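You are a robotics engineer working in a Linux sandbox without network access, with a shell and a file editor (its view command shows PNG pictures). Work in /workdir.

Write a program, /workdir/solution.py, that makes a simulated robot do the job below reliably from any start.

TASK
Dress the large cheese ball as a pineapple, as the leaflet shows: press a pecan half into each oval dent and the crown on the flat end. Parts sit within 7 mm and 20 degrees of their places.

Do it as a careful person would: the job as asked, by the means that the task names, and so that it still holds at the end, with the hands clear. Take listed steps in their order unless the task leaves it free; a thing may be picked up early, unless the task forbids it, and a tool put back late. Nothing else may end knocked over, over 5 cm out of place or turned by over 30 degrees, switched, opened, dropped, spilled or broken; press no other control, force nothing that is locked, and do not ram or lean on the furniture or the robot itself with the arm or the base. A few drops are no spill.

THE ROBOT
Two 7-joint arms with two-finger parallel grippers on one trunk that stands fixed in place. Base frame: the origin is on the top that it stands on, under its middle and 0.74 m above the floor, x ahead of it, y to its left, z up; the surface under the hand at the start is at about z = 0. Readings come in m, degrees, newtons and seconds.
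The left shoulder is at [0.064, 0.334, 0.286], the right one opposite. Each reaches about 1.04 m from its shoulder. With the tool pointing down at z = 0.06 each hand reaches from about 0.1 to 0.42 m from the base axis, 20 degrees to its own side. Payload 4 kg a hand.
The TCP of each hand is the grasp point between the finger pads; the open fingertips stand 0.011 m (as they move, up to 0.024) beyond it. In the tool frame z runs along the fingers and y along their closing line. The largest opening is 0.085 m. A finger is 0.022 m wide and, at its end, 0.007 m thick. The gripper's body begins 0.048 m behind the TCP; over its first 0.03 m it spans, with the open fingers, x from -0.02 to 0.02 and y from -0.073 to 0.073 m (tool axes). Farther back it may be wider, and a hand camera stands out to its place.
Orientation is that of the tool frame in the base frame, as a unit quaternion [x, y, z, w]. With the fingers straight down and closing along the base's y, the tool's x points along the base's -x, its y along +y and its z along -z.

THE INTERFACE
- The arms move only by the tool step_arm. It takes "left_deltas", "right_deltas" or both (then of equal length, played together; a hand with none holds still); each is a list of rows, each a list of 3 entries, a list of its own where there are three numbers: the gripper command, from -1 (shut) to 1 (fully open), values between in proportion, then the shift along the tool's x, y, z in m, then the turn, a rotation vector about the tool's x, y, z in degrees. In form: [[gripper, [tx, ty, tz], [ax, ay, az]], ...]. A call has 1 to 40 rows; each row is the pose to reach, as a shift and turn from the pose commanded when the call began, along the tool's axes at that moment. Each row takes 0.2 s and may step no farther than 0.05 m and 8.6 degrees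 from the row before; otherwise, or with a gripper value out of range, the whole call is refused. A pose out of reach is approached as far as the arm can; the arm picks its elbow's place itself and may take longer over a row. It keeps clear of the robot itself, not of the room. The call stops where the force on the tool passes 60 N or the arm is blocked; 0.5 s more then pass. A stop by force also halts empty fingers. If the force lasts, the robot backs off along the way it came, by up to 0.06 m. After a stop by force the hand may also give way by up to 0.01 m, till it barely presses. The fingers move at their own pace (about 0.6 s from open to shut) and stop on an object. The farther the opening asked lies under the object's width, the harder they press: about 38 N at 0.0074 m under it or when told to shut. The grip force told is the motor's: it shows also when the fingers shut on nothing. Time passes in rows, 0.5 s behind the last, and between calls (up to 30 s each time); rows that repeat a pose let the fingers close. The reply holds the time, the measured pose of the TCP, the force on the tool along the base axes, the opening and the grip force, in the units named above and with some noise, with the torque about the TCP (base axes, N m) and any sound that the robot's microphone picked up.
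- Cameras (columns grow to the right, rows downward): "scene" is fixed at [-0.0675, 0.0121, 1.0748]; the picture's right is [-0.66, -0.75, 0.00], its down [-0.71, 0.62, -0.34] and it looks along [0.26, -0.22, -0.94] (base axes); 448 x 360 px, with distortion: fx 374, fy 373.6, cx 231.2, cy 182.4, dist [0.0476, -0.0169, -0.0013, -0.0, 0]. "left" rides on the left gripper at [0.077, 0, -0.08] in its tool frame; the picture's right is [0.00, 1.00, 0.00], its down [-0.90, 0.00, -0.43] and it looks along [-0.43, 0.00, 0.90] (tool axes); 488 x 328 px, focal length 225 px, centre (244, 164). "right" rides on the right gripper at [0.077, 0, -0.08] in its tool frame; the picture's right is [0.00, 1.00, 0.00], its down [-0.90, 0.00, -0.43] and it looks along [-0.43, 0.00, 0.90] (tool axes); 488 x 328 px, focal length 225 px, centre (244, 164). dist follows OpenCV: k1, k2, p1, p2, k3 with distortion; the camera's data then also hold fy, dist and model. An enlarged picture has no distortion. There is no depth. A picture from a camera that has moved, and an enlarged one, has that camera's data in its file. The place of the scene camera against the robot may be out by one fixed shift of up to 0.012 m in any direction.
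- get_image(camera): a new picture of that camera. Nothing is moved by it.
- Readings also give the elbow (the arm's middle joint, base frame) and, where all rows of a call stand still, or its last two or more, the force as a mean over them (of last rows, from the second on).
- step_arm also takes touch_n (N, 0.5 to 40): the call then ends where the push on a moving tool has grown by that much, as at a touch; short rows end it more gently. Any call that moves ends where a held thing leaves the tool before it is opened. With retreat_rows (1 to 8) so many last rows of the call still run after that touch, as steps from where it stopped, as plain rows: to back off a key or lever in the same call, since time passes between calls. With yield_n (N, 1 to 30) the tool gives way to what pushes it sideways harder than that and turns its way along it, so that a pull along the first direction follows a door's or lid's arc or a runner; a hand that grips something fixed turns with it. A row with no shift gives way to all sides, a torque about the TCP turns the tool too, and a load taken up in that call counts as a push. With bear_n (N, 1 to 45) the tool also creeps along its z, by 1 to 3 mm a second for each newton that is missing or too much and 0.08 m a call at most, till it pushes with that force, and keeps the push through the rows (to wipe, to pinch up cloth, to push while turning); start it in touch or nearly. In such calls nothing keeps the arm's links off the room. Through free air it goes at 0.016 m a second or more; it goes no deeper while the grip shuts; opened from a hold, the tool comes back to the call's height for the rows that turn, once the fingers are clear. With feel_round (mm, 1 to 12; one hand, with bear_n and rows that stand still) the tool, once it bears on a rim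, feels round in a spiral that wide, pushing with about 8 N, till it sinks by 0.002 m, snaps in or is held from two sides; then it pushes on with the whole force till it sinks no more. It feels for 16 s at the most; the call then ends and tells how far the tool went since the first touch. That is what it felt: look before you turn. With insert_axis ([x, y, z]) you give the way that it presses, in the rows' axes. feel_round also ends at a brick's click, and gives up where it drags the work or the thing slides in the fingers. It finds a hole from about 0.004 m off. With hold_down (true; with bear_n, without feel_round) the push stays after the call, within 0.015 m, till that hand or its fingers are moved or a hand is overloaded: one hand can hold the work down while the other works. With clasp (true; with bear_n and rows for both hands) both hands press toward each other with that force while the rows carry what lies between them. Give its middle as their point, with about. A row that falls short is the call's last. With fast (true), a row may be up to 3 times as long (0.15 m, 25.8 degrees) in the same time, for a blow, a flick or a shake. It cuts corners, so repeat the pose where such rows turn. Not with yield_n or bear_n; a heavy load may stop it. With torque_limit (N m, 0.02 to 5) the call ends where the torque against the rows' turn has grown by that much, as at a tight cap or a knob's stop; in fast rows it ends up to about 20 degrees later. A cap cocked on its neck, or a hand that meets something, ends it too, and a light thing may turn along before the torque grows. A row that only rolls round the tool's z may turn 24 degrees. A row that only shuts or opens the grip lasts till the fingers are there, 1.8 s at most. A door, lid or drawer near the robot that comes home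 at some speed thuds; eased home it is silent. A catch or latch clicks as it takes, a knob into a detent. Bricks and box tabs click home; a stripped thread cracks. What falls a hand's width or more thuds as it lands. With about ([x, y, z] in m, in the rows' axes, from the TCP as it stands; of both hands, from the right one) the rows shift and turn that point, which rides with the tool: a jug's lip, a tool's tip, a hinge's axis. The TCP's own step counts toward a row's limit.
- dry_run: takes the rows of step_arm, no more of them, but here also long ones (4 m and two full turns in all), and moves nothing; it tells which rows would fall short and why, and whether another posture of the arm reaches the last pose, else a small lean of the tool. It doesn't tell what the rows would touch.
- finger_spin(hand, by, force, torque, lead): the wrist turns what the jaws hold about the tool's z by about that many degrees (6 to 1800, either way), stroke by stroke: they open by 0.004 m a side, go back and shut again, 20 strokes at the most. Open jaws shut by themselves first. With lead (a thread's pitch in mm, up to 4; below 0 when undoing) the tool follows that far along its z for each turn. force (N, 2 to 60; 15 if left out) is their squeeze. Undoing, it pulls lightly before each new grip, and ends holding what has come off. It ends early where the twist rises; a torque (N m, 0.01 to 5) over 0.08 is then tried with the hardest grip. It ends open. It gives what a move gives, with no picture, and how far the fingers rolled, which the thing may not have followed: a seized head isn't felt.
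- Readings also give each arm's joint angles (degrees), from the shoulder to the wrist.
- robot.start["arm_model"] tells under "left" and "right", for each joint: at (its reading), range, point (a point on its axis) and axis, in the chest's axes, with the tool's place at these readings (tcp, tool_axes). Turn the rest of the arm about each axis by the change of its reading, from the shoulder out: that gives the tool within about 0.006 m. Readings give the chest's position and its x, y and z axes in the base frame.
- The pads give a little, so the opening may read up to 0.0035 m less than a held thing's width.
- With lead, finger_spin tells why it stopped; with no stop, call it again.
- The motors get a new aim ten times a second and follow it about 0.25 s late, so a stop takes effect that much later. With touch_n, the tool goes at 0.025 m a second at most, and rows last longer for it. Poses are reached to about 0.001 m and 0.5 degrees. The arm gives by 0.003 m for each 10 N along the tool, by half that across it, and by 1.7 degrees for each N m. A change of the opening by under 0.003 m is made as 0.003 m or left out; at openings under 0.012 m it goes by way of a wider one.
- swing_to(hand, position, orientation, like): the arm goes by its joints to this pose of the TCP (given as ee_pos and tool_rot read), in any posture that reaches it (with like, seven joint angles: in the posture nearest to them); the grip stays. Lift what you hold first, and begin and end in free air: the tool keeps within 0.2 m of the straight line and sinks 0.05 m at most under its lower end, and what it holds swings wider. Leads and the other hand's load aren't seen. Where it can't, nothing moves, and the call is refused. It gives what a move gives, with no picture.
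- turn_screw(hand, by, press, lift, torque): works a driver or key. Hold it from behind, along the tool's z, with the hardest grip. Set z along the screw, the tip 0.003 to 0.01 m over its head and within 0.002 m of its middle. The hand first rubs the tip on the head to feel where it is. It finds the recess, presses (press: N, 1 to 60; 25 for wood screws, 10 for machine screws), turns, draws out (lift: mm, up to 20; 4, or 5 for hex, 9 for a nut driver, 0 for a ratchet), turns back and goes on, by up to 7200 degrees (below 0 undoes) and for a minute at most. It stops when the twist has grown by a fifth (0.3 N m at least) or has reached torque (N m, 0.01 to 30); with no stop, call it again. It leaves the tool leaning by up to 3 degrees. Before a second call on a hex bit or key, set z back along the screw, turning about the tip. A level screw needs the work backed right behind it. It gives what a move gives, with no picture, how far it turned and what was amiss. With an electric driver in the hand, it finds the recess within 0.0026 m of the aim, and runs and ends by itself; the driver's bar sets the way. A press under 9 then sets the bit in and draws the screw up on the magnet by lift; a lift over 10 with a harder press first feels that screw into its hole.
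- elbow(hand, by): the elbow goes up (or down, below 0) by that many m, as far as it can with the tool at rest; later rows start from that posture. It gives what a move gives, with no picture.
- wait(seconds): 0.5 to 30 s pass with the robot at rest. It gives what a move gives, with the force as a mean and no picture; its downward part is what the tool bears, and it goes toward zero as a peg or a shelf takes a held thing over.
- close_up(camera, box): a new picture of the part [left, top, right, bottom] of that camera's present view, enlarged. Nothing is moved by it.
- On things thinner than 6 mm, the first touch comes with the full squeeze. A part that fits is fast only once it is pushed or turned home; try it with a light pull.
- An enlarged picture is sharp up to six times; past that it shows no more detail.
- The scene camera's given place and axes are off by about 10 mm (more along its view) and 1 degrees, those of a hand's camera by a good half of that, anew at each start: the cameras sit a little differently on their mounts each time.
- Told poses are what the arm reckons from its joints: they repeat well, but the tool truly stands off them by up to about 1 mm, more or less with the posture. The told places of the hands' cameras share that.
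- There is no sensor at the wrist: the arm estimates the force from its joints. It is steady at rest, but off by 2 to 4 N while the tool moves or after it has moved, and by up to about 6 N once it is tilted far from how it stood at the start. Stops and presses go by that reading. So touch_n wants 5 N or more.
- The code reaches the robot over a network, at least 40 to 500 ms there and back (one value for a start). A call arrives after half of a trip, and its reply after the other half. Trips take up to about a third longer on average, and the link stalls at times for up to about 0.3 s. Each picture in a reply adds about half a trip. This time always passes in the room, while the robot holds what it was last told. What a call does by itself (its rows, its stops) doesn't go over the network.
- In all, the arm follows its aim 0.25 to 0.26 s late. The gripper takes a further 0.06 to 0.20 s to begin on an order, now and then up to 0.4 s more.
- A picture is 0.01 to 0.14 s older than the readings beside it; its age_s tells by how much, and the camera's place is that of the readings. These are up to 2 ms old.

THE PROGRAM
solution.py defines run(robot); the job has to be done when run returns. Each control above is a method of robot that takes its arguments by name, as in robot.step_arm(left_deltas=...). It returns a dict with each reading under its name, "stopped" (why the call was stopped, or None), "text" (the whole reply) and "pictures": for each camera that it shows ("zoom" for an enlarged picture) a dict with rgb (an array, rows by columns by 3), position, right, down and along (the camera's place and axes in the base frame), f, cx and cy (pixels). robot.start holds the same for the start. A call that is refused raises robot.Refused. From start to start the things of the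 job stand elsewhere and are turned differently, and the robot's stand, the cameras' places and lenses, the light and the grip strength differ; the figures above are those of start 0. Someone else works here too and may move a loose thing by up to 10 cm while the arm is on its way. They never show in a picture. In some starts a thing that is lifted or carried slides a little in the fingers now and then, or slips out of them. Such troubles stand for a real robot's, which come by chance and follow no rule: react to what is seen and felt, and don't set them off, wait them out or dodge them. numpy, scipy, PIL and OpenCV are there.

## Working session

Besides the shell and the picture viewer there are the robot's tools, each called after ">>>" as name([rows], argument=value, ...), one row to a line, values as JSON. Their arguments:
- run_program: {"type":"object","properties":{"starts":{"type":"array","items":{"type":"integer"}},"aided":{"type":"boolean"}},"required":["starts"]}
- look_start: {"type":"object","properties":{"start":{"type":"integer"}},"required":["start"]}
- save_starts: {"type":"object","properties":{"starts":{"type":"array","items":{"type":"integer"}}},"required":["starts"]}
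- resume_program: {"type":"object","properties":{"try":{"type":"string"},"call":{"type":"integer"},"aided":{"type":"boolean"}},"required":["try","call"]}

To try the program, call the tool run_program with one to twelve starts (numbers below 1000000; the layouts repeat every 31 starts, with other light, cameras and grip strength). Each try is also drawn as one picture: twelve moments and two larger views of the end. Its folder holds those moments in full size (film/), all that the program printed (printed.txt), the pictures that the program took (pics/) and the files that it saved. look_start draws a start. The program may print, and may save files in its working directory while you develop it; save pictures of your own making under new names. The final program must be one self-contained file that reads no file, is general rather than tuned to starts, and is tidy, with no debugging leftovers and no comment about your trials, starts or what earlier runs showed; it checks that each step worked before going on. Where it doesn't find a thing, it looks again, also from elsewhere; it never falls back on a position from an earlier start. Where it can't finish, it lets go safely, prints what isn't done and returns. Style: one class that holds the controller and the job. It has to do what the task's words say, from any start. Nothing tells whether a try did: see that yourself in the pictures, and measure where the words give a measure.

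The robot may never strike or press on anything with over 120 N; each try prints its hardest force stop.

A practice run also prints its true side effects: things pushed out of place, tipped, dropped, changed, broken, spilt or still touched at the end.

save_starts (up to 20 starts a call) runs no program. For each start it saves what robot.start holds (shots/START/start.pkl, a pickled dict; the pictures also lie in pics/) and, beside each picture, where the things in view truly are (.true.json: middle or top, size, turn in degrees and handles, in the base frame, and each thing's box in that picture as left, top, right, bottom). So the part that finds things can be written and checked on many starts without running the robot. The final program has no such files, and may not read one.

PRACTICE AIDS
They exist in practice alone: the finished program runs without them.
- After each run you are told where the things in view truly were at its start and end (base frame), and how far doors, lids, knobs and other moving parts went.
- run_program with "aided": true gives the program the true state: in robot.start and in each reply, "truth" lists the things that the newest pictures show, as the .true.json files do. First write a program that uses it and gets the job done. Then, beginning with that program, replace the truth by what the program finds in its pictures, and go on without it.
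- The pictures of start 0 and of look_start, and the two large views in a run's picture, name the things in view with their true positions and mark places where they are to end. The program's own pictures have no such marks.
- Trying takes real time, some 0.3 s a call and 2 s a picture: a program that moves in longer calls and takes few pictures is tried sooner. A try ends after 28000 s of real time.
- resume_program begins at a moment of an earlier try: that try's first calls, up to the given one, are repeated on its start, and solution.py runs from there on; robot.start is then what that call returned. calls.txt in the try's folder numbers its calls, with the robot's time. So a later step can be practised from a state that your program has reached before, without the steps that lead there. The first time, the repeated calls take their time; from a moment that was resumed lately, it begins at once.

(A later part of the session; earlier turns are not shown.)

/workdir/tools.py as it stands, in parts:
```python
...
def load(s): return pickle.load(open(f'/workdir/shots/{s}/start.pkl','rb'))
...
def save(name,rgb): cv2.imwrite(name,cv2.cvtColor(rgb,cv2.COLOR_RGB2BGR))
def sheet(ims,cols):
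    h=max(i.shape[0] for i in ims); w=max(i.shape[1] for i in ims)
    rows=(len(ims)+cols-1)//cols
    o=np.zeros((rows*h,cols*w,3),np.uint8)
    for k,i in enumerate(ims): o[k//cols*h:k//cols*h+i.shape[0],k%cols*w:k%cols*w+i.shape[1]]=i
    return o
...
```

>>> run_program(starts=[19,50,81,20,51,22,53,84,24,55], aided=true)

```text
start 19: the program ran to its end; ended at 899 s after 661 calls; force stops 0; side effects: dress pecan11 is still touched; picture: runs/065_start19/film.png
truly, at the start (base frame, m): large cheese ball middle [0.367, -0.208, 0.029], turned -91.0 degrees; pecan half middle [0.364, 0.021, 0.013], turned 141.0 degrees; pecan half middle [0.506, 0.056, 0.005], turned 124.0 degrees; pecan half middle [0.448, -0.54, 0.005], turned 106.0 degrees; pecan half middle [0.343, 0.159, 0.013], turned 77.0 degrees; pecan half middle [0.315, -0.419, 0.005], turned -171.0 degrees; pecan half middle [0.211, -0.227, 0.005], turned -151.0 degrees; pecan half middle [0.635, -0.537, 0.005], turned -73.0 degrees; pecan half middle [0.54, 0.186, 0.005], turned -75.0 degrees; pecan half middle [0.159, -0.338, 0.005], turned 30.0 degrees; pecan half middle [0.474, 0.141, 0.005], turned 55.0 degrees; pecan half middle [0.161, -0.158, 0.005], turned 9.0 degrees; pecan half middle [0.298, 0.259, 0.005], turned -110.0 degrees; pineapple crown middle [0.576, -0.536, 0.05], turned 174.0 degrees; pecan board middle [0.34, -0.53, 0.004], turned -90.0 degrees; leaflet middle [0.63, -0.201, 0.133], turned -86.0 degrees
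truly, at the end (base frame, m): large cheese ball middle [0.361, -0.21, 0.029], turned -91.0 degrees; pecan half middle [0.364, 0.021, 0.013], turned 141.0 degrees; pecan half middle [0.101, -0.562, 0.005], turned -3.0 degrees; pecan half middle [0.506, 0.056, 0.005], turned 124.0 degrees; pecan half middle [0.448, -0.54, 0.005], turned 106.0 degrees; pecan half middle [0.343, 0.159, 0.013], turned 77.0 degrees; pecan half middle [0.315, -0.419, 0.005], turned -171.0 degrees; pecan half middle [0.364, -0.182, 0.061], turned -84.0 degrees; pecan half middle [0.635, -0.537, 0.005], turned -73.0 degrees; pecan half middle [0.54, 0.186, 0.005], turned -75.0 degrees; pecan half middle [0.159, -0.338, 0.005], turned 30.0 degrees; pecan half middle [0.474, 0.141, 0.005], turned 55.0 degrees; pecan half middle [0.329, -0.209, 0.12], turned 91.0 degrees; pecan half middle [0.298, 0.259, 0.005], turned -110.0 degrees; pecan half middle [0.251, -0.54, 0.009], turned 17.0 degrees; pineapple crown middle [0.576, -0.536, 0.05], turned 174.0 degrees

start 50: the program ran to its end; ended at 870 s after 525 calls; force stops 0; side effects: dress pecan0 is still touched; picture: runs/065_start50/film.png
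truly, at the start (base frame, m): large cheese ball middle [0.367, -0.208, 0.029], turned -91.0 degrees; pecan half middle [0.364, 0.021, 0.013], turned 141.0 degrees; pecan half middle [0.506, 0.056, 0.005], turned 124.0 degrees; pecan half middle [0.448, -0.54, 0.005], turned 106.0 degrees; pecan half middle [0.343, 0.159, 0.013], turned 77.0 degrees; pecan half middle [0.211, -0.227, 0.005], turned -151.0 degrees; pecan half middle [0.54, 0.186, 0.005], turned -75.0 degrees; pecan half middle [0.159, -0.338, 0.005], turned 30.0 degrees; pecan half middle [0.474, 0.141, 0.005], turned 55.0 degrees; pecan half middle [0.161, -0.158, 0.005], turned 9.0 degrees; pecan half middle [0.298, 0.259, 0.005], turned -110.0 degrees; pineapple crown middle [0.576, -0.536, 0.05], turned 174.0 degrees; pecan board middle [0.303, 0.095, 0.004], turned -94.0 degrees; pecan board middle [0.34, -0.53, 0.004], turned -90.0 degrees; leaflet middle [0.63, -0.201, 0.133], turned -86.0 degrees
truly, at the end (base frame, m): large cheese ball middle [0.361, -0.21, 0.029], turned -91.0 degrees; pecan half middle [0.33, -0.209, 0.121], turned -89.0 degrees; pecan half middle [0.101, -0.562, 0.005], turned -3.0 degrees; pecan half middle [0.506, 0.056, 0.005], turned 124.0 degrees; pecan half middle [0.448, -0.54, 0.005], turned 106.0 degrees; pecan half middle [0.343, 0.159, 0.013], turned 77.0 degrees; pecan half middle [0.315, -0.419, 0.005], turned -171.0 degrees; pecan half middle [0.364, -0.184, 0.061], turned -86.0 degrees; pecan half middle [0.159, -0.338, 0.005], turned 30.0 degrees; pecan half middle [0.079, -0.131, 0.005], turned 11.0 degrees; pecan half middle [0.298, 0.259, 0.005], turned -110.0 degrees; pecan half middle [0.251, -0.54, 0.009], turned 17.0 degrees; pineapple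 crown middle [0.576, -0.536, 0.05], turned 174.0 degrees; leaflet middle [0.63, -0.201, 0.133], turned -86.0 degrees; pecan board middle [0.303, 0.095, 0.004], turned -94.0 degrees; pecan board middle [0.34, -0.53, 0.004], turned -90.0 degrees

start 81: the program ran to its end; ended at 853 s after 524 calls; force stops 0; side effects: dress pecan11 is still touched; picture: runs/065_start81/film.png
truly, at the start (base frame, m): large cheese ball middle [0.367, -0.208, 0.029], turned -91.0 degrees; pecan half middle [0.364, 0.021, 0.013], turned 141.0 degrees; pecan half middle [0.101, -0.562, 0.005], turned -3.0 degrees; pecan half middle [0.506, 0.056, 0.005], turned 124.0 degrees; pecan half middle [0.448, -0.54, 0.005], turned 106.0 degrees; pecan half middle [0.343, 0.159, 0.013], turned 77.0 degrees; pecan half middle [0.315, -0.419, 0.005], turned -171.0 degrees; pecan half middle [0.635, -0.537, 0.005], turned -73.0 degrees; pecan half middle [0.54, 0.186, 0.005], turned -75.0 degrees; pecan half middle [0.159, -0.338, 0.005], turned 30.0 degrees; pecan half middle [0.474, 0.141, 0.005], turned 55.0 degrees; pecan half middle [0.298, 0.259, 0.005], turned -110.0 degrees; pecan half middle [0.251, -0.54, 0.009], turned 17.0 degrees; pineapple crown middle [0.576, -0.536, 0.05], turned 174.0 degrees; pecan board middle [0.303, 0.095, 0.004], turned -94.0 degrees; pecan board middle [0.34, -0.53, 0.004], turned -90.0 degrees
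truly, at the end (base frame, m): large cheese ball middle [0.36, -0.21, 0.029], turned -91.0 degrees; pecan half middle [0.364, 0.021, 0.013], turned 141.0 degrees; pecan half middle [0.101, -0.562, 0.005], turned -3.0 degrees; pecan half middle [0.448, -0.54, 0.005], turned 106.0 degrees; pecan half middle [0.343, 0.159, 0.013], turned 77.0 degrees; pecan half middle [0.315, -0.419, 0.005], turned -171.0 degrees; pecan half middle [0.364, -0.182, 0.061], turned -80.0 degrees; pecan half middle [0.54, 0.186, 0.005], turned -75.0 degrees; pecan half middle [0.159, -0.338, 0.005], turned 30.0 degrees; pecan half middle [0.474, 0.141, 0.005], turned 55.0 degrees; pecan half middle [0.328, -0.209, 0.121], turned 91.0 degrees; pecan half middle [0.298, 0.259, 0.005], turned -110.0 degrees; pecan half middle [0.251, -0.54, 0.009], turned 17.0 degrees; pineapple crown middle [0.576, -0.536, 0.05], turned 174.0 degrees; leaflet middle [0.63, -0.201, 0.133], turned -86.0 degrees; pecan board middle [0.303, 0.095, 0.004], turned -94.0 degrees

start 20: the program ran to its end; ended at 915 s after 591 calls; force stops 0; side effects: none; picture: runs/065_start20/film.png
truly, at the start (base frame, m): large cheese ball middle [0.334, -0.158, 0.029], turned -89.0 degrees; pecan half middle [0.34, 0.079, 0.005], turned -59.0 degrees; pecan half middle [0.089, -0.593, 0.005], turned 26.0 degrees; pecan half middle [0.258, 0.309, 0.005], turned -21.0 degrees; pecan half middle [0.339, -0.63, 0.005], turned 154.0 degrees; pecan half middle [0.245, 0.157, 0.013], turned 44.0 degrees; pecan half middle [0.204, -0.345, 0.009], turned 111.0 degrees; pecan half middle [0.49, 0.224, 0.005], turned 3.0 degrees; pecan half middle [0.484, -0.489, 0.005], turned -154.0 degrees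; pecan half middle [0.193, -0.1, 0.005], turned -45.0 degrees; pecan half middle [0.148, -0.267, 0.005], turned 3.0 degrees; pecan half middle [0.198, 0.221, 0.013], turned 117.0 degrees; pecan half middle [0.143, -0.194, 0.005], turned 168.0 degrees; pecan half middle [0.408, 0.148, 0.005], turned -53.0 degrees; pecan half middle [0.308, -0.493, 0.013], turned -37.0 degrees; pineapple crown middle [0.422, -0.402, 0.05], turned 76.0 degrees
truly, at the end (base frame, m): large cheese ball middle [0.325, -0.163, 0.029], turned -88.0 degrees; pecan half middle [0.34, 0.079, 0.005], turned -59.0 degrees; pecan half middle [0.089, -0.593, 0.005], turned 26.0 degrees; pecan half middle [0.339, -0.63, 0.005], turned 154.0 degrees; pecan half middle [0.245, 0.157, 0.013], turned 44.0 degrees; pecan half middle [0.204, -0.345, 0.009], turned 111.0 degrees; pecan half middle [0.484, -0.489, 0.005], turned -154.0 degrees; pecan half middle [0.328, -0.135, 0.061], turned -85.0 degrees; pecan half middle [0.148, -0.267, 0.005], turned 3.0 degrees; pecan half middle [0.198, 0.221, 0.013], turned 117.0 degrees; pecan half middle [0.305, -0.156, 0.058], turned 93.0 degrees; pecan half middle [0.308, -0.493, 0.013], turned -37.0 degrees; pineapple crown middle [0.422, -0.402, 0.05], turned 76.0 degrees; leaflet middle [0.596, -0.187, 0.133], turned -90.0 degrees; pecan board middle [0.267, -0.455, 0.004], turned -93.0 degrees; pecan board middle [0.192, 0.181, 0.004], turned -87.0 degrees

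start 51: the program ran to its end; ended at 891 s after 665 calls; force stops 0; side effects: dress pecan11 is still touched; picture: runs/065_start51/film.png
truly, at the start (base frame, m): large cheese ball middle [0.334, -0.158, 0.029], turned -89.0 degrees; pecan half middle [0.34, 0.079, 0.005], turned -59.0 degrees; pecan half middle [0.258, 0.309, 0.005], turned -21.0 degrees; pecan half middle [0.339, -0.63, 0.005], turned 154.0 degrees; pecan half middle [0.245, 0.157, 0.013], turned 44.0 degrees; pecan half middle [0.204, -0.345, 0.009], turned 111.0 degrees; pecan half middle [0.49, 0.224, 0.005], turned 3.0 degrees; pecan half middle [0.484, -0.489, 0.005], turned -154.0 degrees; pecan half middle [0.193, -0.1, 0.005], turned -45.0 degrees; pecan half middle [0.148, -0.267, 0.005], turned 3.0 degrees; pecan half middle [0.198, 0.221, 0.013], turned 117.0 degrees; pecan half middle [0.143, -0.194, 0.005], turned 168.0 degrees; pecan half middle [0.408, 0.148, 0.005], turned -53.0 degrees; pecan half middle [0.308, -0.493, 0.013], turned -37.0 degrees; pineapple crown middle [0.422, -0.402, 0.05], turned 76.0 degrees; leaflet middle [0.596, -0.187, 0.133], turned -90.0 degrees
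truly, at the end (base frame, m): large cheese ball middle [0.328, -0.16, 0.029], turned -89.0 degrees; pecan half middle [0.34, 0.079, 0.005], turned -59.0 degrees; pecan half middle [0.089, -0.593, 0.005], turned 26.0 degrees; pecan half middle [0.339, -0.63, 0.005], turned 154.0 degrees; pecan half middle [0.245, 0.157, 0.013], turned 44.0 degrees; pecan half middle [0.204, -0.345, 0.009], turned 111.0 degrees; pecan half middle [0.49, 0.224, 0.005], turned 3.0 degrees; pecan half middle [0.484, -0.489, 0.005], turned -154.0 degrees; pecan half middle [0.33, -0.132, 0.061], turned -81.0 degrees; pecan half middle [0.148, -0.267, 0.005], turned 3.0 degrees; pecan half middle [0.294, -0.16, 0.12], turned 93.0 degrees; pecan half middle [0.308, -0.493, 0.013], turned -37.0 degrees; pineapple crown middle [0.422, -0.402, 0.05], turned 76.0 degrees; leaflet middle [0.596, -0.187, 0.133], turned -90.0 degrees; pecan board middle [0.267, -0.455, 0.004], turned -93.0 degrees; pecan board middle [0.192, 0.181, 0.004], turned -87.0 degrees

start 22: the program ran to its end; ended at 899 s after 560 calls; force stops 0; side effects: dress pecan13 is still touched; picture: runs/065_start22/film.png
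truly, at the start (base frame, m): large cheese ball middle [0.387, -0.225, 0.029], turned -88.0 degrees; pecan half middle [0.242, -0.197, 0.005], turned 121.0 degrees; pecan half middle [0.292, -0.585, 0.013], turned -11.0 degrees; pecan half middle [0.417, 0.175, 0.005], turned 58.0 degrees; pecan half middle [0.424, -0.675, 0.005], turned -7.0 degrees; pecan half middle [0.242, -0.105, 0.005], turned 162.0 degrees; pecan half middle [0.188, -0.615, 0.005], turned 30.0 degrees; pecan half middle [0.305, 0.085, 0.013], turned 170.0 degrees; pecan half middle [0.351, -0.533, 0.013], turned -99.0 degrees; pecan half middle [0.421, 0.266, 0.005], turned -82.0 degrees; pecan half middle [0.31, -0.441, 0.013], turned -56.0 degrees; pecan half middle [0.132, -0.123, 0.005], turned 18.0 degrees; pecan half middle [0.286, -0.7, 0.005], turned -102.0 degrees; pecan half middle [0.406, 0.03, 0.005], turned 169.0 degrees; pecan half middle [0.239, -0.258, 0.005], turned 4.0 degrees; pineapple crown middle [0.469, -0.548, 0.05], turned 76.0 degrees
truly, at the end (base frame, m): large cheese ball middle [0.379, -0.227, 0.029], turned -88.0 degrees; pecan half middle [0.382, -0.2, 0.061], turned 102.0 degrees; pecan half middle [0.292, -0.585, 0.013], turned -11.0 degrees; pecan half middle [0.424, -0.675, 0.005], turned -7.0 degrees; pecan half middle [0.509, -0.021, 0.005], turned -96.0 degrees; pecan half middle [0.188, -0.615, 0.005], turned 30.0 degrees; pecan half middle [0.305, 0.085, 0.013], turned 170.0 degrees; pecan half middle [0.351, -0.533, 0.013], turned -99.0 degrees; pecan half middle [0.31, -0.441, 0.013], turned -56.0 degrees; pecan half middle [0.132, -0.123, 0.005], turned 18.0 degrees; pecan half middle [0.286, -0.7, 0.005], turned -102.0 degrees; pecan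 half middle [0.406, 0.03, 0.005], turned 169.0 degrees; pecan half middle [0.349, -0.227, 0.122], turned 94.0 degrees; pineapple crown middle [0.469, -0.548, 0.05], turned 76.0 degrees; leaflet middle [0.636, -0.22, 0.133], turned -90.0 degrees; pecan board middle [0.34, -0.53, 0.004], turned -90.0 degrees

start 53: the program ran to its end; ended at 888 s after 656 calls; force stops 0; side effects: dress pecan13 is still touched; picture: runs/065_start53/film.png
truly, at the start (base frame, m): large cheese ball middle [0.387, -0.225, 0.029], turned -88.0 degrees; pecan half middle [0.242, -0.197, 0.005], turned 121.0 degrees; pecan half middle [0.292, -0.585, 0.013], turned -11.0 degrees; pecan half middle [0.417, 0.175, 0.005], turned 58.0 degrees; pecan half middle [0.424, -0.675, 0.005], turned -7.0 degrees; pecan half middle [0.242, -0.105, 0.005], turned 162.0 degrees; pecan half middle [0.188, -0.615, 0.005], turned 30.0 degrees; pecan half middle [0.305, 0.085, 0.013], turned 170.0 degrees; pecan half middle [0.351, -0.533, 0.013], turned -99.0 degrees; pecan half middle [0.421, 0.266, 0.005], turned -82.0 degrees; pecan half middle [0.31, -0.441, 0.013], turned -56.0 degrees; pecan half middle [0.132, -0.123, 0.005], turned 18.0 degrees; pecan half middle [0.286, -0.7, 0.005], turned -102.0 degrees; pecan half middle [0.406, 0.03, 0.005], turned 169.0 degrees; pecan half middle [0.239, -0.258, 0.005], turned 4.0 degrees; pineapple crown middle [0.469, -0.548, 0.05], turned 76.0 degrees
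truly, at the end (base frame, m): large cheese ball middle [0.379, -0.227, 0.029], turned -88.0 degrees; pecan half middle [0.382, -0.2, 0.061], turned 102.0 degrees; pecan half middle [0.292, -0.585, 0.013], turned -11.0 degrees; pecan half middle [0.417, 0.175, 0.005], turned 58.0 degrees; pecan half middle [0.424, -0.675, 0.005], turned -7.0 degrees; pecan half middle [0.242, -0.105, 0.005], turned 162.0 degrees; pecan half middle [0.188, -0.615, 0.005], turned 30.0 degrees; pecan half middle [0.305, 0.085, 0.013], turned 170.0 degrees; pecan half middle [0.351, -0.533, 0.013], turned -99.0 degrees; pecan half middle [0.31, -0.441, 0.013], turned -56.0 degrees; pecan half middle [0.132, -0.123, 0.005], turned 18.0 degrees; pecan half middle [0.286, -0.7, 0.005], turned -102.0 degrees; pecan half middle [0.406, 0.03, 0.005], turned 169.0 degrees; pecan half middle [0.349, -0.227, 0.12], turned 94.0 degrees; pineapple crown middle [0.469, -0.548, 0.05], turned 76.0 degrees; leaflet middle [0.636, -0.22, 0.133], turned -90.0 degrees

start 84: the program ran to its end; ended at 873 s after 568 calls; force stops 0; side effects: dress pecan13 is still touched; picture: runs/065_start84/film.png
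truly, at the start (base frame, m): large cheese ball middle [0.387, -0.225, 0.029], turned -88.0 degrees; pecan half middle [0.242, -0.197, 0.005], turned 121.0 degrees; pecan half middle [0.292, -0.585, 0.013], turned -11.0 degrees; pecan half middle [0.417, 0.175, 0.005], turned 58.0 degrees; pecan half middle [0.424, -0.675, 0.005], turned -7.0 degrees; pecan half middle [0.242, -0.105, 0.005], turned 162.0 degrees; pecan half middle [0.305, 0.085, 0.013], turned 170.0 degrees; pecan half middle [0.351, -0.533, 0.013], turned -99.0 degrees; pecan half middle [0.421, 0.266, 0.005], turned -82.0 degrees; pecan half middle [0.31, -0.441, 0.013], turned -56.0 degrees; pecan half middle [0.132, -0.123, 0.005], turned 18.0 degrees; pecan half middle [0.286, -0.7, 0.005], turned -102.0 degrees; pecan half middle [0.406, 0.03, 0.005], turned 169.0 degrees; pecan half middle [0.239, -0.258, 0.005], turned 4.0 degrees; pineapple crown middle [0.469, -0.548, 0.05], turned 76.0 degrees; pecan board middle [0.259, 0.122, 0.004], turned -90.0 degrees
truly, at the end (base frame, m): large cheese ball middle [0.38, -0.227, 0.029], turned -88.0 degrees; pecan half middle [0.382, -0.198, 0.061], turned 102.0 degrees; pecan half middle [0.292, -0.585, 0.013], turned -11.0 degrees; pecan half middle [0.417, 0.175, 0.005], turned 58.0 degrees; pecan half middle [0.424, -0.675, 0.005], turned -7.0 degrees; pecan half middle [0.242, -0.105, 0.005], turned 162.0 degrees; pecan half middle [0.188, -0.615, 0.005], turned 30.0 degrees; pecan half middle [0.351, -0.533, 0.013], turned -99.0 degrees; pecan half middle [0.421, 0.266, 0.005], turned -82.0 degrees; pecan half middle [0.31, -0.441, 0.013], turned -56.0 degrees; pecan half middle [0.132, -0.123, 0.005], turned 18.0 degrees; pecan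 half middle [0.286, -0.7, 0.005], turned -102.0 degrees; pecan half middle [0.406, 0.03, 0.005], turned 169.0 degrees; pecan half middle [0.349, -0.228, 0.12], turned 94.0 degrees; pineapple crown middle [0.469, -0.548, 0.05], turned 76.0 degrees; leaflet middle [0.636, -0.22, 0.133], turned -90.0 degrees

start 24: the program ran to its end; ended at 880 s after 534 calls; force stops 0; side effects: dress pecan0 is still touched; picture: runs/065_start24/film.png
truly, at the start (base frame, m): large cheese ball middle [0.379, -0.218, 0.029], turned -94.0 degrees; pecan half middle [0.413, 0.017, 0.005], turned 102.0 degrees; pecan half middle [0.33, -0.468, 0.013], turned 175.0 degrees; pecan half middle [0.617, 0.066, 0.005], turned -72.0 degrees; pecan half middle [0.521, -0.466, 0.005], turned 143.0 degrees; pecan half middle [0.308, 0.289, 0.005], turned 146.0 degrees; pecan half middle [0.294, -0.519, 0.013], turned -6.0 degrees; pecan half middle [0.375, 0.116, 0.009], turned -118.0 degrees; pecan half middle [0.467, -0.48, 0.005], turned -112.0 degrees; pecan half middle [0.454, 0.096, 0.005], turned 163.0 degrees; pecan half middle [0.217, -0.538, 0.005], turned -24.0 degrees; pecan half middle [0.305, 0.087, 0.013], turned -180.0 degrees; pecan half middle [0.178, -0.364, 0.005], turned 102.0 degrees; pecan half middle [0.331, 0.203, 0.009], turned 94.0 degrees; pecan half middle [0.175, -0.228, 0.005], turned 70.0 degrees; pineapple crown middle [0.498, -0.545, 0.05], turned -4.0 degrees
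truly, at the end (base frame, m): large cheese ball middle [0.372, -0.22, 0.029], turned -94.0 degrees; pecan half middle [0.339, -0.214, 0.121], turned 88.0 degrees; pecan half middle [0.33, -0.468, 0.013], turned 175.0 degrees; pecan half middle [0.617, 0.066, 0.005], turned -72.0 degrees; pecan half middle [0.521, -0.466, 0.005], turned 143.0 degrees; pecan half middle [0.308, 0.289, 0.005], turned 146.0 degrees; pecan half middle [0.294, -0.519, 0.013], turned -6.0 degrees; pecan half middle [0.375, 0.116, 0.009], turned -118.0 degrees; pecan half middle [0.467, -0.48, 0.005], turned -112.0 degrees; pecan half middle [0.454, 0.096, 0.005], turned 163.0 degrees; pecan half middle [0.217, -0.538, 0.005], turned -24.0 degrees; pecan half middle [0.305, 0.087, 0.013], turned -180.0 degrees; pecan half middle [0.178, -0.364, 0.005], turned 102.0 degrees; pecan half middle [0.331, 0.203, 0.009], turned 94.0 degrees; pecan half middle [0.377, -0.192, 0.061], turned 97.0 degrees; pineapple crown middle [0.498, -0.545, 0.05], turned -4.0 degrees

start 55: the program ran to its end; ended at 857 s after 636 calls; force stops 0; side effects: dress pecan8 is still touched; picture: runs/065_start55/film.png
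truly, at the start (base frame, m): large cheese ball middle [0.379, -0.218, 0.029], turned -94.0 degrees; pecan half middle [0.413, 0.017, 0.005], turned 102.0 degrees; pecan half middle [0.33, -0.468, 0.013], turned 175.0 degrees; pecan half middle [0.617, 0.066, 0.005], turned -72.0 degrees; pecan half middle [0.521, -0.466, 0.005], turned 143.0 degrees; pecan half middle [0.308, 0.289, 0.005], turned 146.0 degrees; pecan half middle [0.294, -0.519, 0.013], turned -6.0 degrees; pecan half middle [0.375, 0.116, 0.009], turned -118.0 degrees; pecan half middle [0.467, -0.48, 0.005], turned -112.0 degrees; pecan half middle [0.454, 0.096, 0.005], turned 163.0 degrees; pecan half middle [0.217, -0.538, 0.005], turned -24.0 degrees; pecan half middle [0.305, 0.087, 0.013], turned -180.0 degrees; pecan half middle [0.178, -0.364, 0.005], turned 102.0 degrees; pecan half middle [0.331, 0.203, 0.009], turned 94.0 degrees; pecan half middle [0.175, -0.228, 0.005], turned 70.0 degrees; pineapple crown middle [0.498, -0.545, 0.05], turned -4.0 degrees
truly, at the end (base frame, m): large cheese ball middle [0.373, -0.219, 0.029], turned -94.0 degrees; pecan half middle [0.377, -0.194, 0.061], turned 91.0 degrees; pecan half middle [0.33, -0.468, 0.013], turned 175.0 degrees; pecan half middle [0.617, 0.066, 0.005], turned -72.0 degrees; pecan half middle [0.521, -0.466, 0.005], turned 143.0 degrees; pecan half middle [0.308, 0.289, 0.005], turned 146.0 degrees; pecan half middle [0.294, -0.519, 0.013], turned -6.0 degrees; pecan half middle [0.375, 0.116, 0.009], turned -118.0 degrees; pecan half middle [0.467, -0.48, 0.005], turned -112.0 degrees; pecan half middle [0.34, -0.216, 0.12], turned 89.0 degrees; pecan half middle [0.217, -0.538, 0.005], turned -24.0 degrees; pecan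 half middle [0.305, 0.087, 0.013], turned -180.0 degrees; pecan half middle [0.178, -0.364, 0.005], turned 102.0 degrees; pecan half middle [0.175, -0.227, 0.005], turned 71.0 degrees; pineapple crown middle [0.498, -0.545, 0.05], turned -4.0 degrees; leaflet middle [0.623, -0.202, 0.133], turned -86.0 degrees
```

```bash
cd /workdir; for d in runs/065_*; do echo $d $(grep CYCLE $d/log.txt | sed 's/.*CYCLE 7//' | tr '\n' '|') $(grep -c Setback $d/log.txt); done
```

```text
runs/065_start19 left h:0.0| left u:0.0| left -:0.1| left t:0.1| left t:0.2| left u:0.2| left u:0.1| left h:0.1| left -:0.0| left u:0.1| left u:0.0| 0
runs/065_start20 left h:0.0| left u:0.2| left h:0.1| left u:0.1| left t:0.1| left -:0.0| left -:0.1| left u:0.3| left u:0.1| left t:0.0| 1
runs/065_start22 left t:0.3| left t:0.3| left -:0.0| left u:0.1| left -:0.1| left -:0.1| left -:0.2| left -:0.2| left -:0.1| 2
runs/065_start24 left h:99.0| left -:99.0| left t:99.0| left -:99.0| left -:99.0| left u:99.0| left u:99.0| left -:99.0| left -:99.0| 0
runs/065_start50 left u:0.1| left -:0.2| left -:0.1| left h:0.3| left u:0.4| left t:0.1| left -:0.1| left h:0.0| 1
runs/065_start51 left h:0.0| left u:0.0| left u:0.0| left -:5.1 t:0.0| left -:0.3| left -:0.0| left u:0.4| left -:0.1| left h:0.2| left t:0.1| left h:0.1| 1
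runs/065_start53 left u:0.4| left t:0.0| left u:0.1| left -:0.1| left h:0.1| left -:4.8 u:0.1| left u:0.1| left -:0.1| left u:0.1| left u:0.1| left -:0.3| 0
runs/065_start55 left h:0.3| left -:0.1| left u:0.1| left -:0.3| left t:0.2| left h:0.1| left t:0.0| left -:0.1| left t:0.0| left -:0.3| 2
runs/065_start81 left u:0.1| left -:0.2| left -:0.1| left t:0.1| left t:0.1| left -:0.3| left -:0.3| left -:0.3| left u:0.1| 0
runs/065_start84 left -:0.2| left -:0.2| left -:0.1| left u:0.2| left -:0.1| left u:0.1| left t:0.1| left h:0.1| left -:0.1| left -:0.1| 0
```

```bash
cd /workdir
ls v | head -50; grep -l leaflet -r runs/0[0-3]*/printed.txt 2>/dev/null | head -3
```

```text
G.pkl
L.pkl
a.png
b.png
blob.pkl
chk.npy
fl0.npy
fl1.npy
g0.pkl
g1.pkl
gr.pkl
insp.pkl
leaf.npy
o0.txt
o1.txt
plat.npy
r0.txt
r1.txt
rim.npy
scenes0.png
scenes1.png
scenes2.png
tr_053_start25.pkl
tr_059_start0.pkl
tr_059_start11.pkl
tr_059_start13.pkl
tr_059_start14.pkl
tr_059_start2.pkl
tr_059_start21.pkl
tr_059_start26.pkl
tr_059_start3.pkl
tr_059_start4.pkl
tr_059_start5.pkl
tr_059_start9.pkl
tr_060_start10.pkl
tr_060_start15.pkl
tr_060_start17.pkl
tr_060_start19.pkl
tr_060_start20.pkl
tr_060_start22.pkl
tr_060_start23.pkl
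tr_060_start24.pkl
tr_060_start27.pkl
tr_060_start28.pkl
tr_060_start29.pkl
tr_060_start30.pkl
runs/004_start0/printed.txt
```

```bash
cd /workdir; cat runs/004_start0/printed.txt | head -5 | cut -c1-300; ls runs/00[1-6]_start0 | head -80; python3 -c "
import numpy as np
a=np.load('v/leaf.npy',allow_pickle=True); print(a.shape,a.dtype)"
```

```text
t: 2.2
left_ee_pos: [0.3498, 0.1501, 0.3493]
left_tool_rot: [-0.001, 1.0, -0.001, 0.001]
left_contact_force: [0.8, 2.1, 0.6]
left_torque: [-0.23, -0.11, -0.05]
runs/004_start0:
ball.pkl
ball.png
ball1.pkl
ball1.png
ballend.pkl
ballend.png
ballend1.pkl
ballend1.png
calls.txt
crown.pkl
crown.png
crown1.pkl
crown1.png
film
film.png
leaf.pkl
leaf.png
leaf1.pkl
leaf1.png
leaf2.pkl
leaf2.png
leaf3.pkl
leaf3.png
leaf4.pkl
leaf4.png
pics
printed.txt
sc.pkl
sc.png
sc1.pkl
sc1.png
solution.py

runs/005_start0:
b0.pkl
b0.png
b1.pkl
b1.png
b2.pkl
b2.png
b3.pkl
b3.png
b4.pkl
b4.png
b5.pkl
b5.png
b6.pkl
b6.png
b7.pkl
b7.png
calls.txt
cr0.pkl
cr0.png
e0.pkl
e0.png
e1.pkl
e1.png
f0.pkl
f0.png
film
film.png
g0.pkl
g0.png
g1.pkl
g1.png
g2.pkl
g2.png
g3.pkl
g3.png
m0.pkl
m0.png
m1.pkl
m1.png
pics
printed.txt
sc.pkl
sc.png
solution.py

(360, 480, 3) uint8
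```

```bash
cd /workdir; python3 -c "
from tools import *
ims=[cv2.imread('runs/004_start0/%s.png'%n)[...,::-1] for n in ('leaf1','leaf2','leaf3','leaf4')]
save('v/a.png',sheet(ims,2))"
```

```text
(no output)
```

View /workdir/v/a.png

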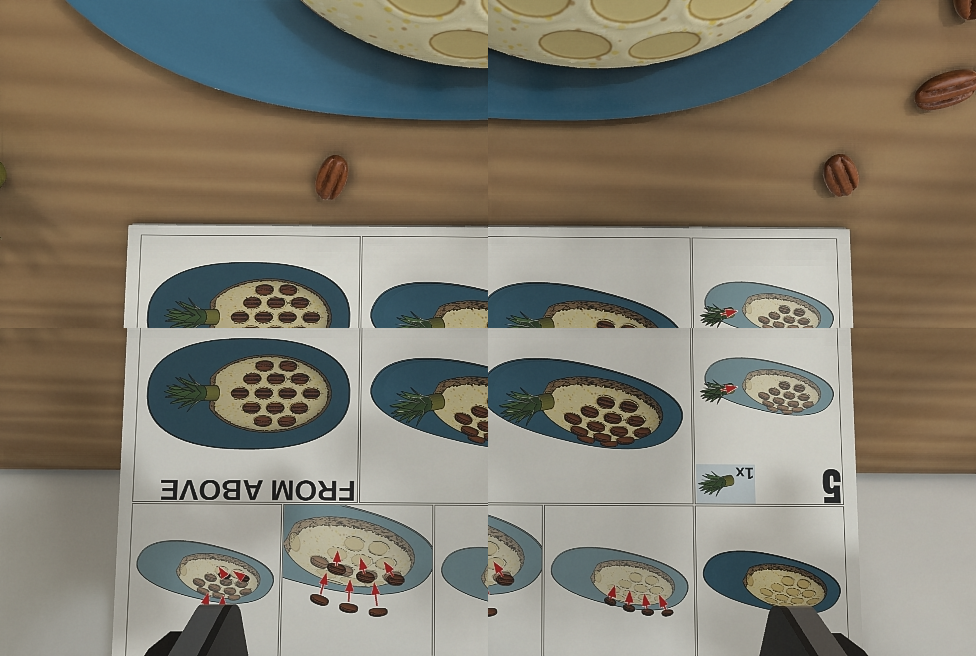

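```bash
cd /workdir; grep -h "crown error [0-9]" runs/060_*/log.txt | awk '{$1="";$2="";$3="";print}' | uniq | head -50; echo; grep -n -B3 -A3 "nowhere to park" runs/060_start29/log.txt | head -50 | cut -c1-200; grep -n -B6 -A3 "no bare spot" runs/060_start24/log.txt | head -40 | cut -c1-200
```

```text
   crown error 0.2 TRUE (array([-0., 0., 48.]), 60)
   crown error 0.5 TRUE (array([-0., 0., 48.]), 60)
   crown error 0.1 TRUE (array([-0., 0., 48.]), 60)
   crown error 0.5 TRUE (array([-0., 0., 48.]), 60)
   crown error 0.9 TRUE (array([-0., 0., 48.]), 60)
   crown error 2.2 TRUE (array([-0., 0., 48.]), 60)
   crown error 1.1 TRUE (array([-0., 0., 48.]), 60)
   crown error 0.7 TRUE (array([-4., 1., 48.]), 60)
   crown error 3.8 TRUE (array([-4., 1., 48.]), 60)
   crown error 3.5 TRUE (array([-4., 1., 48.]), 60)
   crown error 4.7 TRUE (array([-4., 1., 48.]), 60)
   crown error 1.8 TRUE (array([ 1., 3., 48.]), 60)
   crown error 0.6 TRUE (array([ 1., 3., 48.]), 60)
   crown error 1.4 TRUE (array([ 1., 3., 48.]), 60)
   crown error 0.2 TRUE (array([ 1., 3., 48.]), 60)
   crown error 1.4 TRUE (array([ 1., 3., 48.]), 60)
   crown error 2.3 TRUE (array([-0., 2., 48.]), 60)
   crown error 2.0 TRUE (array([-0., 2., 48.]), 60)
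   crown error 0.7 TRUE (array([-2., -0., 48.]), 60)
   crown error 1.2 TRUE (array([-2., -0., 48.]), 60)
   crown error 1.5 TRUE (array([-2., 1., 48.]), 60)
   crown error 1.0 TRUE (array([-2., 1., 48.]), 60)
   crown error 1.3 TRUE (array([-2., 5., 48.]), 60)
   crown error 4.3 TRUE (array([-2., 5., 48.]), 60)
   crown error 5.2 TRUE (array([-2., 5., 48.]), 60)
   crown error 0.8 TRUE (array([ 1., 1., 49.]), 60)
   crown error 0.6 TRUE (array([ 1., 1., 49.]), 60)
   crown error 2.0 TRUE (array([ 1., 8., 48.]), 60)
   crown error 3.4 TRUE (array([ 1., 8., 48.]), 60)
   crown error 3.6 TRUE (array([ 1., 8., 48.]), 60)
   crown error 1.6 TRUE (array([-0., -9., 48.]), 60)
   crown error 3.2 TRUE (array([-0., -9., 48.]), 60)
   crown error 2.4 TRUE (array([-0., -9., 48.]), 60)
   crown error 3.2 TRUE (array([ 2., -1., 51.]), 53)
   crown error 4.7 TRUE (array([ 2., -1., 51.]), 53)
   crown error 4.0 TRUE (array([ 2., -1., 51.]), 52)
   crown error 6.1 TRUE (array([ 2., -1., 51.]), 52)
   crown error 3.6 TRUE (array([-0., 1., 48.]), 60)
   crown error 3.0 TRUE (array([-0., 1., 48.]), 60)
   crown error 2.0 TRUE (array([-0., -1., 49.]), 60)
   crown error 0.9 TRUE (array([-0., -1., 49.]), 60)
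   crown error 1.4 TRUE (array([-0., 0., 48.]), 60)
   crown error 0.9 TRUE (array([-0., 0., 48.]), 60)
   crown error 2.6 TRUE (array([-0., 0., 48.]), 60)
   crown error 1.8 TRUE (array([-0., 0., 48.]), 60)
   crown error 1.1 TRUE (array([-2., -5., 48.]), 60)
   crown error 2.2 TRUE (array([-2., -5., 48.]), 60)
   crown error 2.8 TRUE (array([-1., 2., 47.]), 60)
   crown error 4.6 TRUE (array([-1., 2., 47.]), 60)
   crown error 5.2 TRUE (array([ 0., 3., 49.]), 60)

97-[558 c384 p88] park right
98-    lifted dev [-0.3 -0.5 -0.2] F [-0.1  0.6 -0.5] w 0.0168 gf 11.8 
99-[579 c394 p89] park right
100:Setback: nowhere to park the right arm.
101-recover dev [-0.3 -0.5 -0.2] F [-0.1  0.6 -0.5] w 0.0168 gf 11.8 
102-[579 c394 p89] locate_platter
103-[581 c396 p90]    match True [0. 0. 0.]
--
106-[588 c403 p95] fit [330, 187, 209] 0.87 [  0.2685  -0.2221 -90.9709] ([0.268, -0.223, 0.029], -92.0, 0)
107-[588 c403 p95] === dent 7
108-[588 c403 p95] park right
109:Setback: nowhere to park the right arm.
110-recover dev [ 0.9 -0.1 -0.4] F [-0.9  0.4  0. ] w 0.0164 gf 11.4 
111-[588 c403 p95] locate_platter
112-[591 c405 p96]    match True [0. 0. 0.]
--
115-[598 c412 p101] fit [295, 270, 190] 0.9 [  0.2684  -0.2222 -90.9112] ([0.268, -0.223, 0.029], -92.0, 0)
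116-[598 c412 p101] === dent 7
117-[598 c412 p101] park right
118:Setback: nowhere to park the right arm.
119-recover dev [0.2 0.6 0.1] F [-0.8 -1.3 -0.6] w 0.0164 gf 11.4 
120-[598 c412 p101] locate_platter
121-[600 c414 p102]    match True [0. 0. 0.]
--
124-[609 c422 p107] fit [260, 171, 318] 0.87 [  0.2682  -0.2227 -90.955 ] ([0.268, -0.223, 0.029], -92.0, 0)
125-[609 c422 p107] === dent 7
126-[609 c422 p107] park right
127:Setback: nowhere to park the right arm.
128-recover dev [-0.3  0.4  0.4] F [-0.4  0.5  0.4] w 0.0164 gf 11.9 
129-[609 c422 p107] locate_platter
130-[610 c424 p108]    match True [0. 0. 0.]
--
139-[634 c443 p116] take left cost 0.0 gap 0.0060 w 0.0181 tilt 0 clear 0.021 
140-    lifted dev [-0.3  0.4  0.2] F [ 0.  -0.4 -0.6] w 0.0168 gf 13.4 
141-[645 c450 p117] park right
142:Setback: nowhere to park the right arm.
143-recover dev [-0.3  0.4  0.2] F [ 0.  -0.4 -0.6] w 0.0168 gf 13.4 
144-[645 c450 p117] === dent 7
145-[645 c450 p117] park right
146:Setback: nowhere to park the right arm.
147-recover dev [0. 0. 0.] F [ 0.  -0.4 -0.6] w 0.0168 gf 13.4 
148-[645 c450 p117] === dent 7
149-[645 c450 p117] park right
150:Setback: nowhere to park the right arm.
151-recover dev [0. 0. 0.] F [ 0.  -0.4 -0.6] w 0.0168 gf 13.4 
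152-[645 c450 p117] === dent 7
153-[645 c450 p117] park right
154:Setback: nowhere to park the right arm.
155-recover dev [0. 0. 0.] F [ 0.  -0.4 -0.6] w 0.0168 gf 13.4 
156-[645 c450 p117] === dent 7
755-[4068 c2228 p629] inspect pecan [ 0.321 -0.094  0.008] hints 9
756-[4088 c2236 p633]    -> [ 0.3215 -0.0938  0.017 ] yaw 59 tilt 82 flat False mis 0.63 [1, 1, 0] true ([0.322, -0.094, 0.017], 58.0, 90)
757-[4088 c2236 p633] take left cost 2.4 gap 0.0030 w 0.0306 tilt 9 clear 0.031 
758-    lifted dev [ 0.3 -0.1  0.7] F [ 1.9 -0.4  2.6] w 0.0284 gf 10.0 
759-[4103 c2243 p634] put_down
760-[4117 c2247 p635] look_further True 7
761:Setback: there is no bare spot within reach.
762-recover dev [0.3 0.1 0.4] F [ 0.4 -0.9  3.2] w 0.0284 gf 10.0 
763-[4117 c2247 p635] === dent 4
764-[4117 c2247 p635] put_down
765-[4133 c2251 p636] look_further True 7
766:Setback: there is no bare spot within reach.
767-recover dev [-0.5 -0.3  0.1] F [ 1.4 -0.7  3. ] w 0.0284 gf 9.8 
768-[4133 c2251 p636] === dent 4
769-[4133 c2251 p636] put_down
770-[4133 c2251 p636] park left
771-[4150 c2257 p637] look_further True 7
772:Setback: there is no bare spot within reach.
773-recover dev [0.2 0.7 0.2] F [ 0.3 -0.8 -2.1] w 0.03 gf 0.0 
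774-[4150 c2257 p637] === dent 4
775-[4150 c2257 p637] put_down
776-[4169 c2263 p638] look_further True 7
777:Setback: there is no bare spot within reach.
778-recover dev [ 0.1  0.9 -0.1] F [-2.2  1.4 -0.6] w 0.03 gf 0.0 
779-[4169 c2263 p638] === crown 0
780-[4169 c2263 p638] put_down
781-[4190 c2269 p639] look_further True 7
782:Setback: there is no bare spot within reach.
783-recover dev [-0.4 -0.  -0.7] F [-1.7  0.9 -1.4] w 0.03 gf 0.0 
784-[4190 c2269 p639] === crown 1
785-[4190 c2269 p639] put_down
786-[4200 c2271 p640] look_further True 7
787:Setback: there is no bare spot within reach.
788-recover dev [ 0.  -0.1 -0.5] F [-1.6 -1.2 -1.2] w 0.03 gf 0.0 
789-[4200 c2271 p640] === crown 2
790-[4200 c2271 p640] put_down
791-[4200 c2271 p640] park right
792-[4213 c2274 p641] look_further True 7
793:Setback: there is no bare spot within reach.
794-recover dev [0.6 0.1 0.1] F [-1.3  0.6  3.9] w 0.0284 gf 10.2 
```

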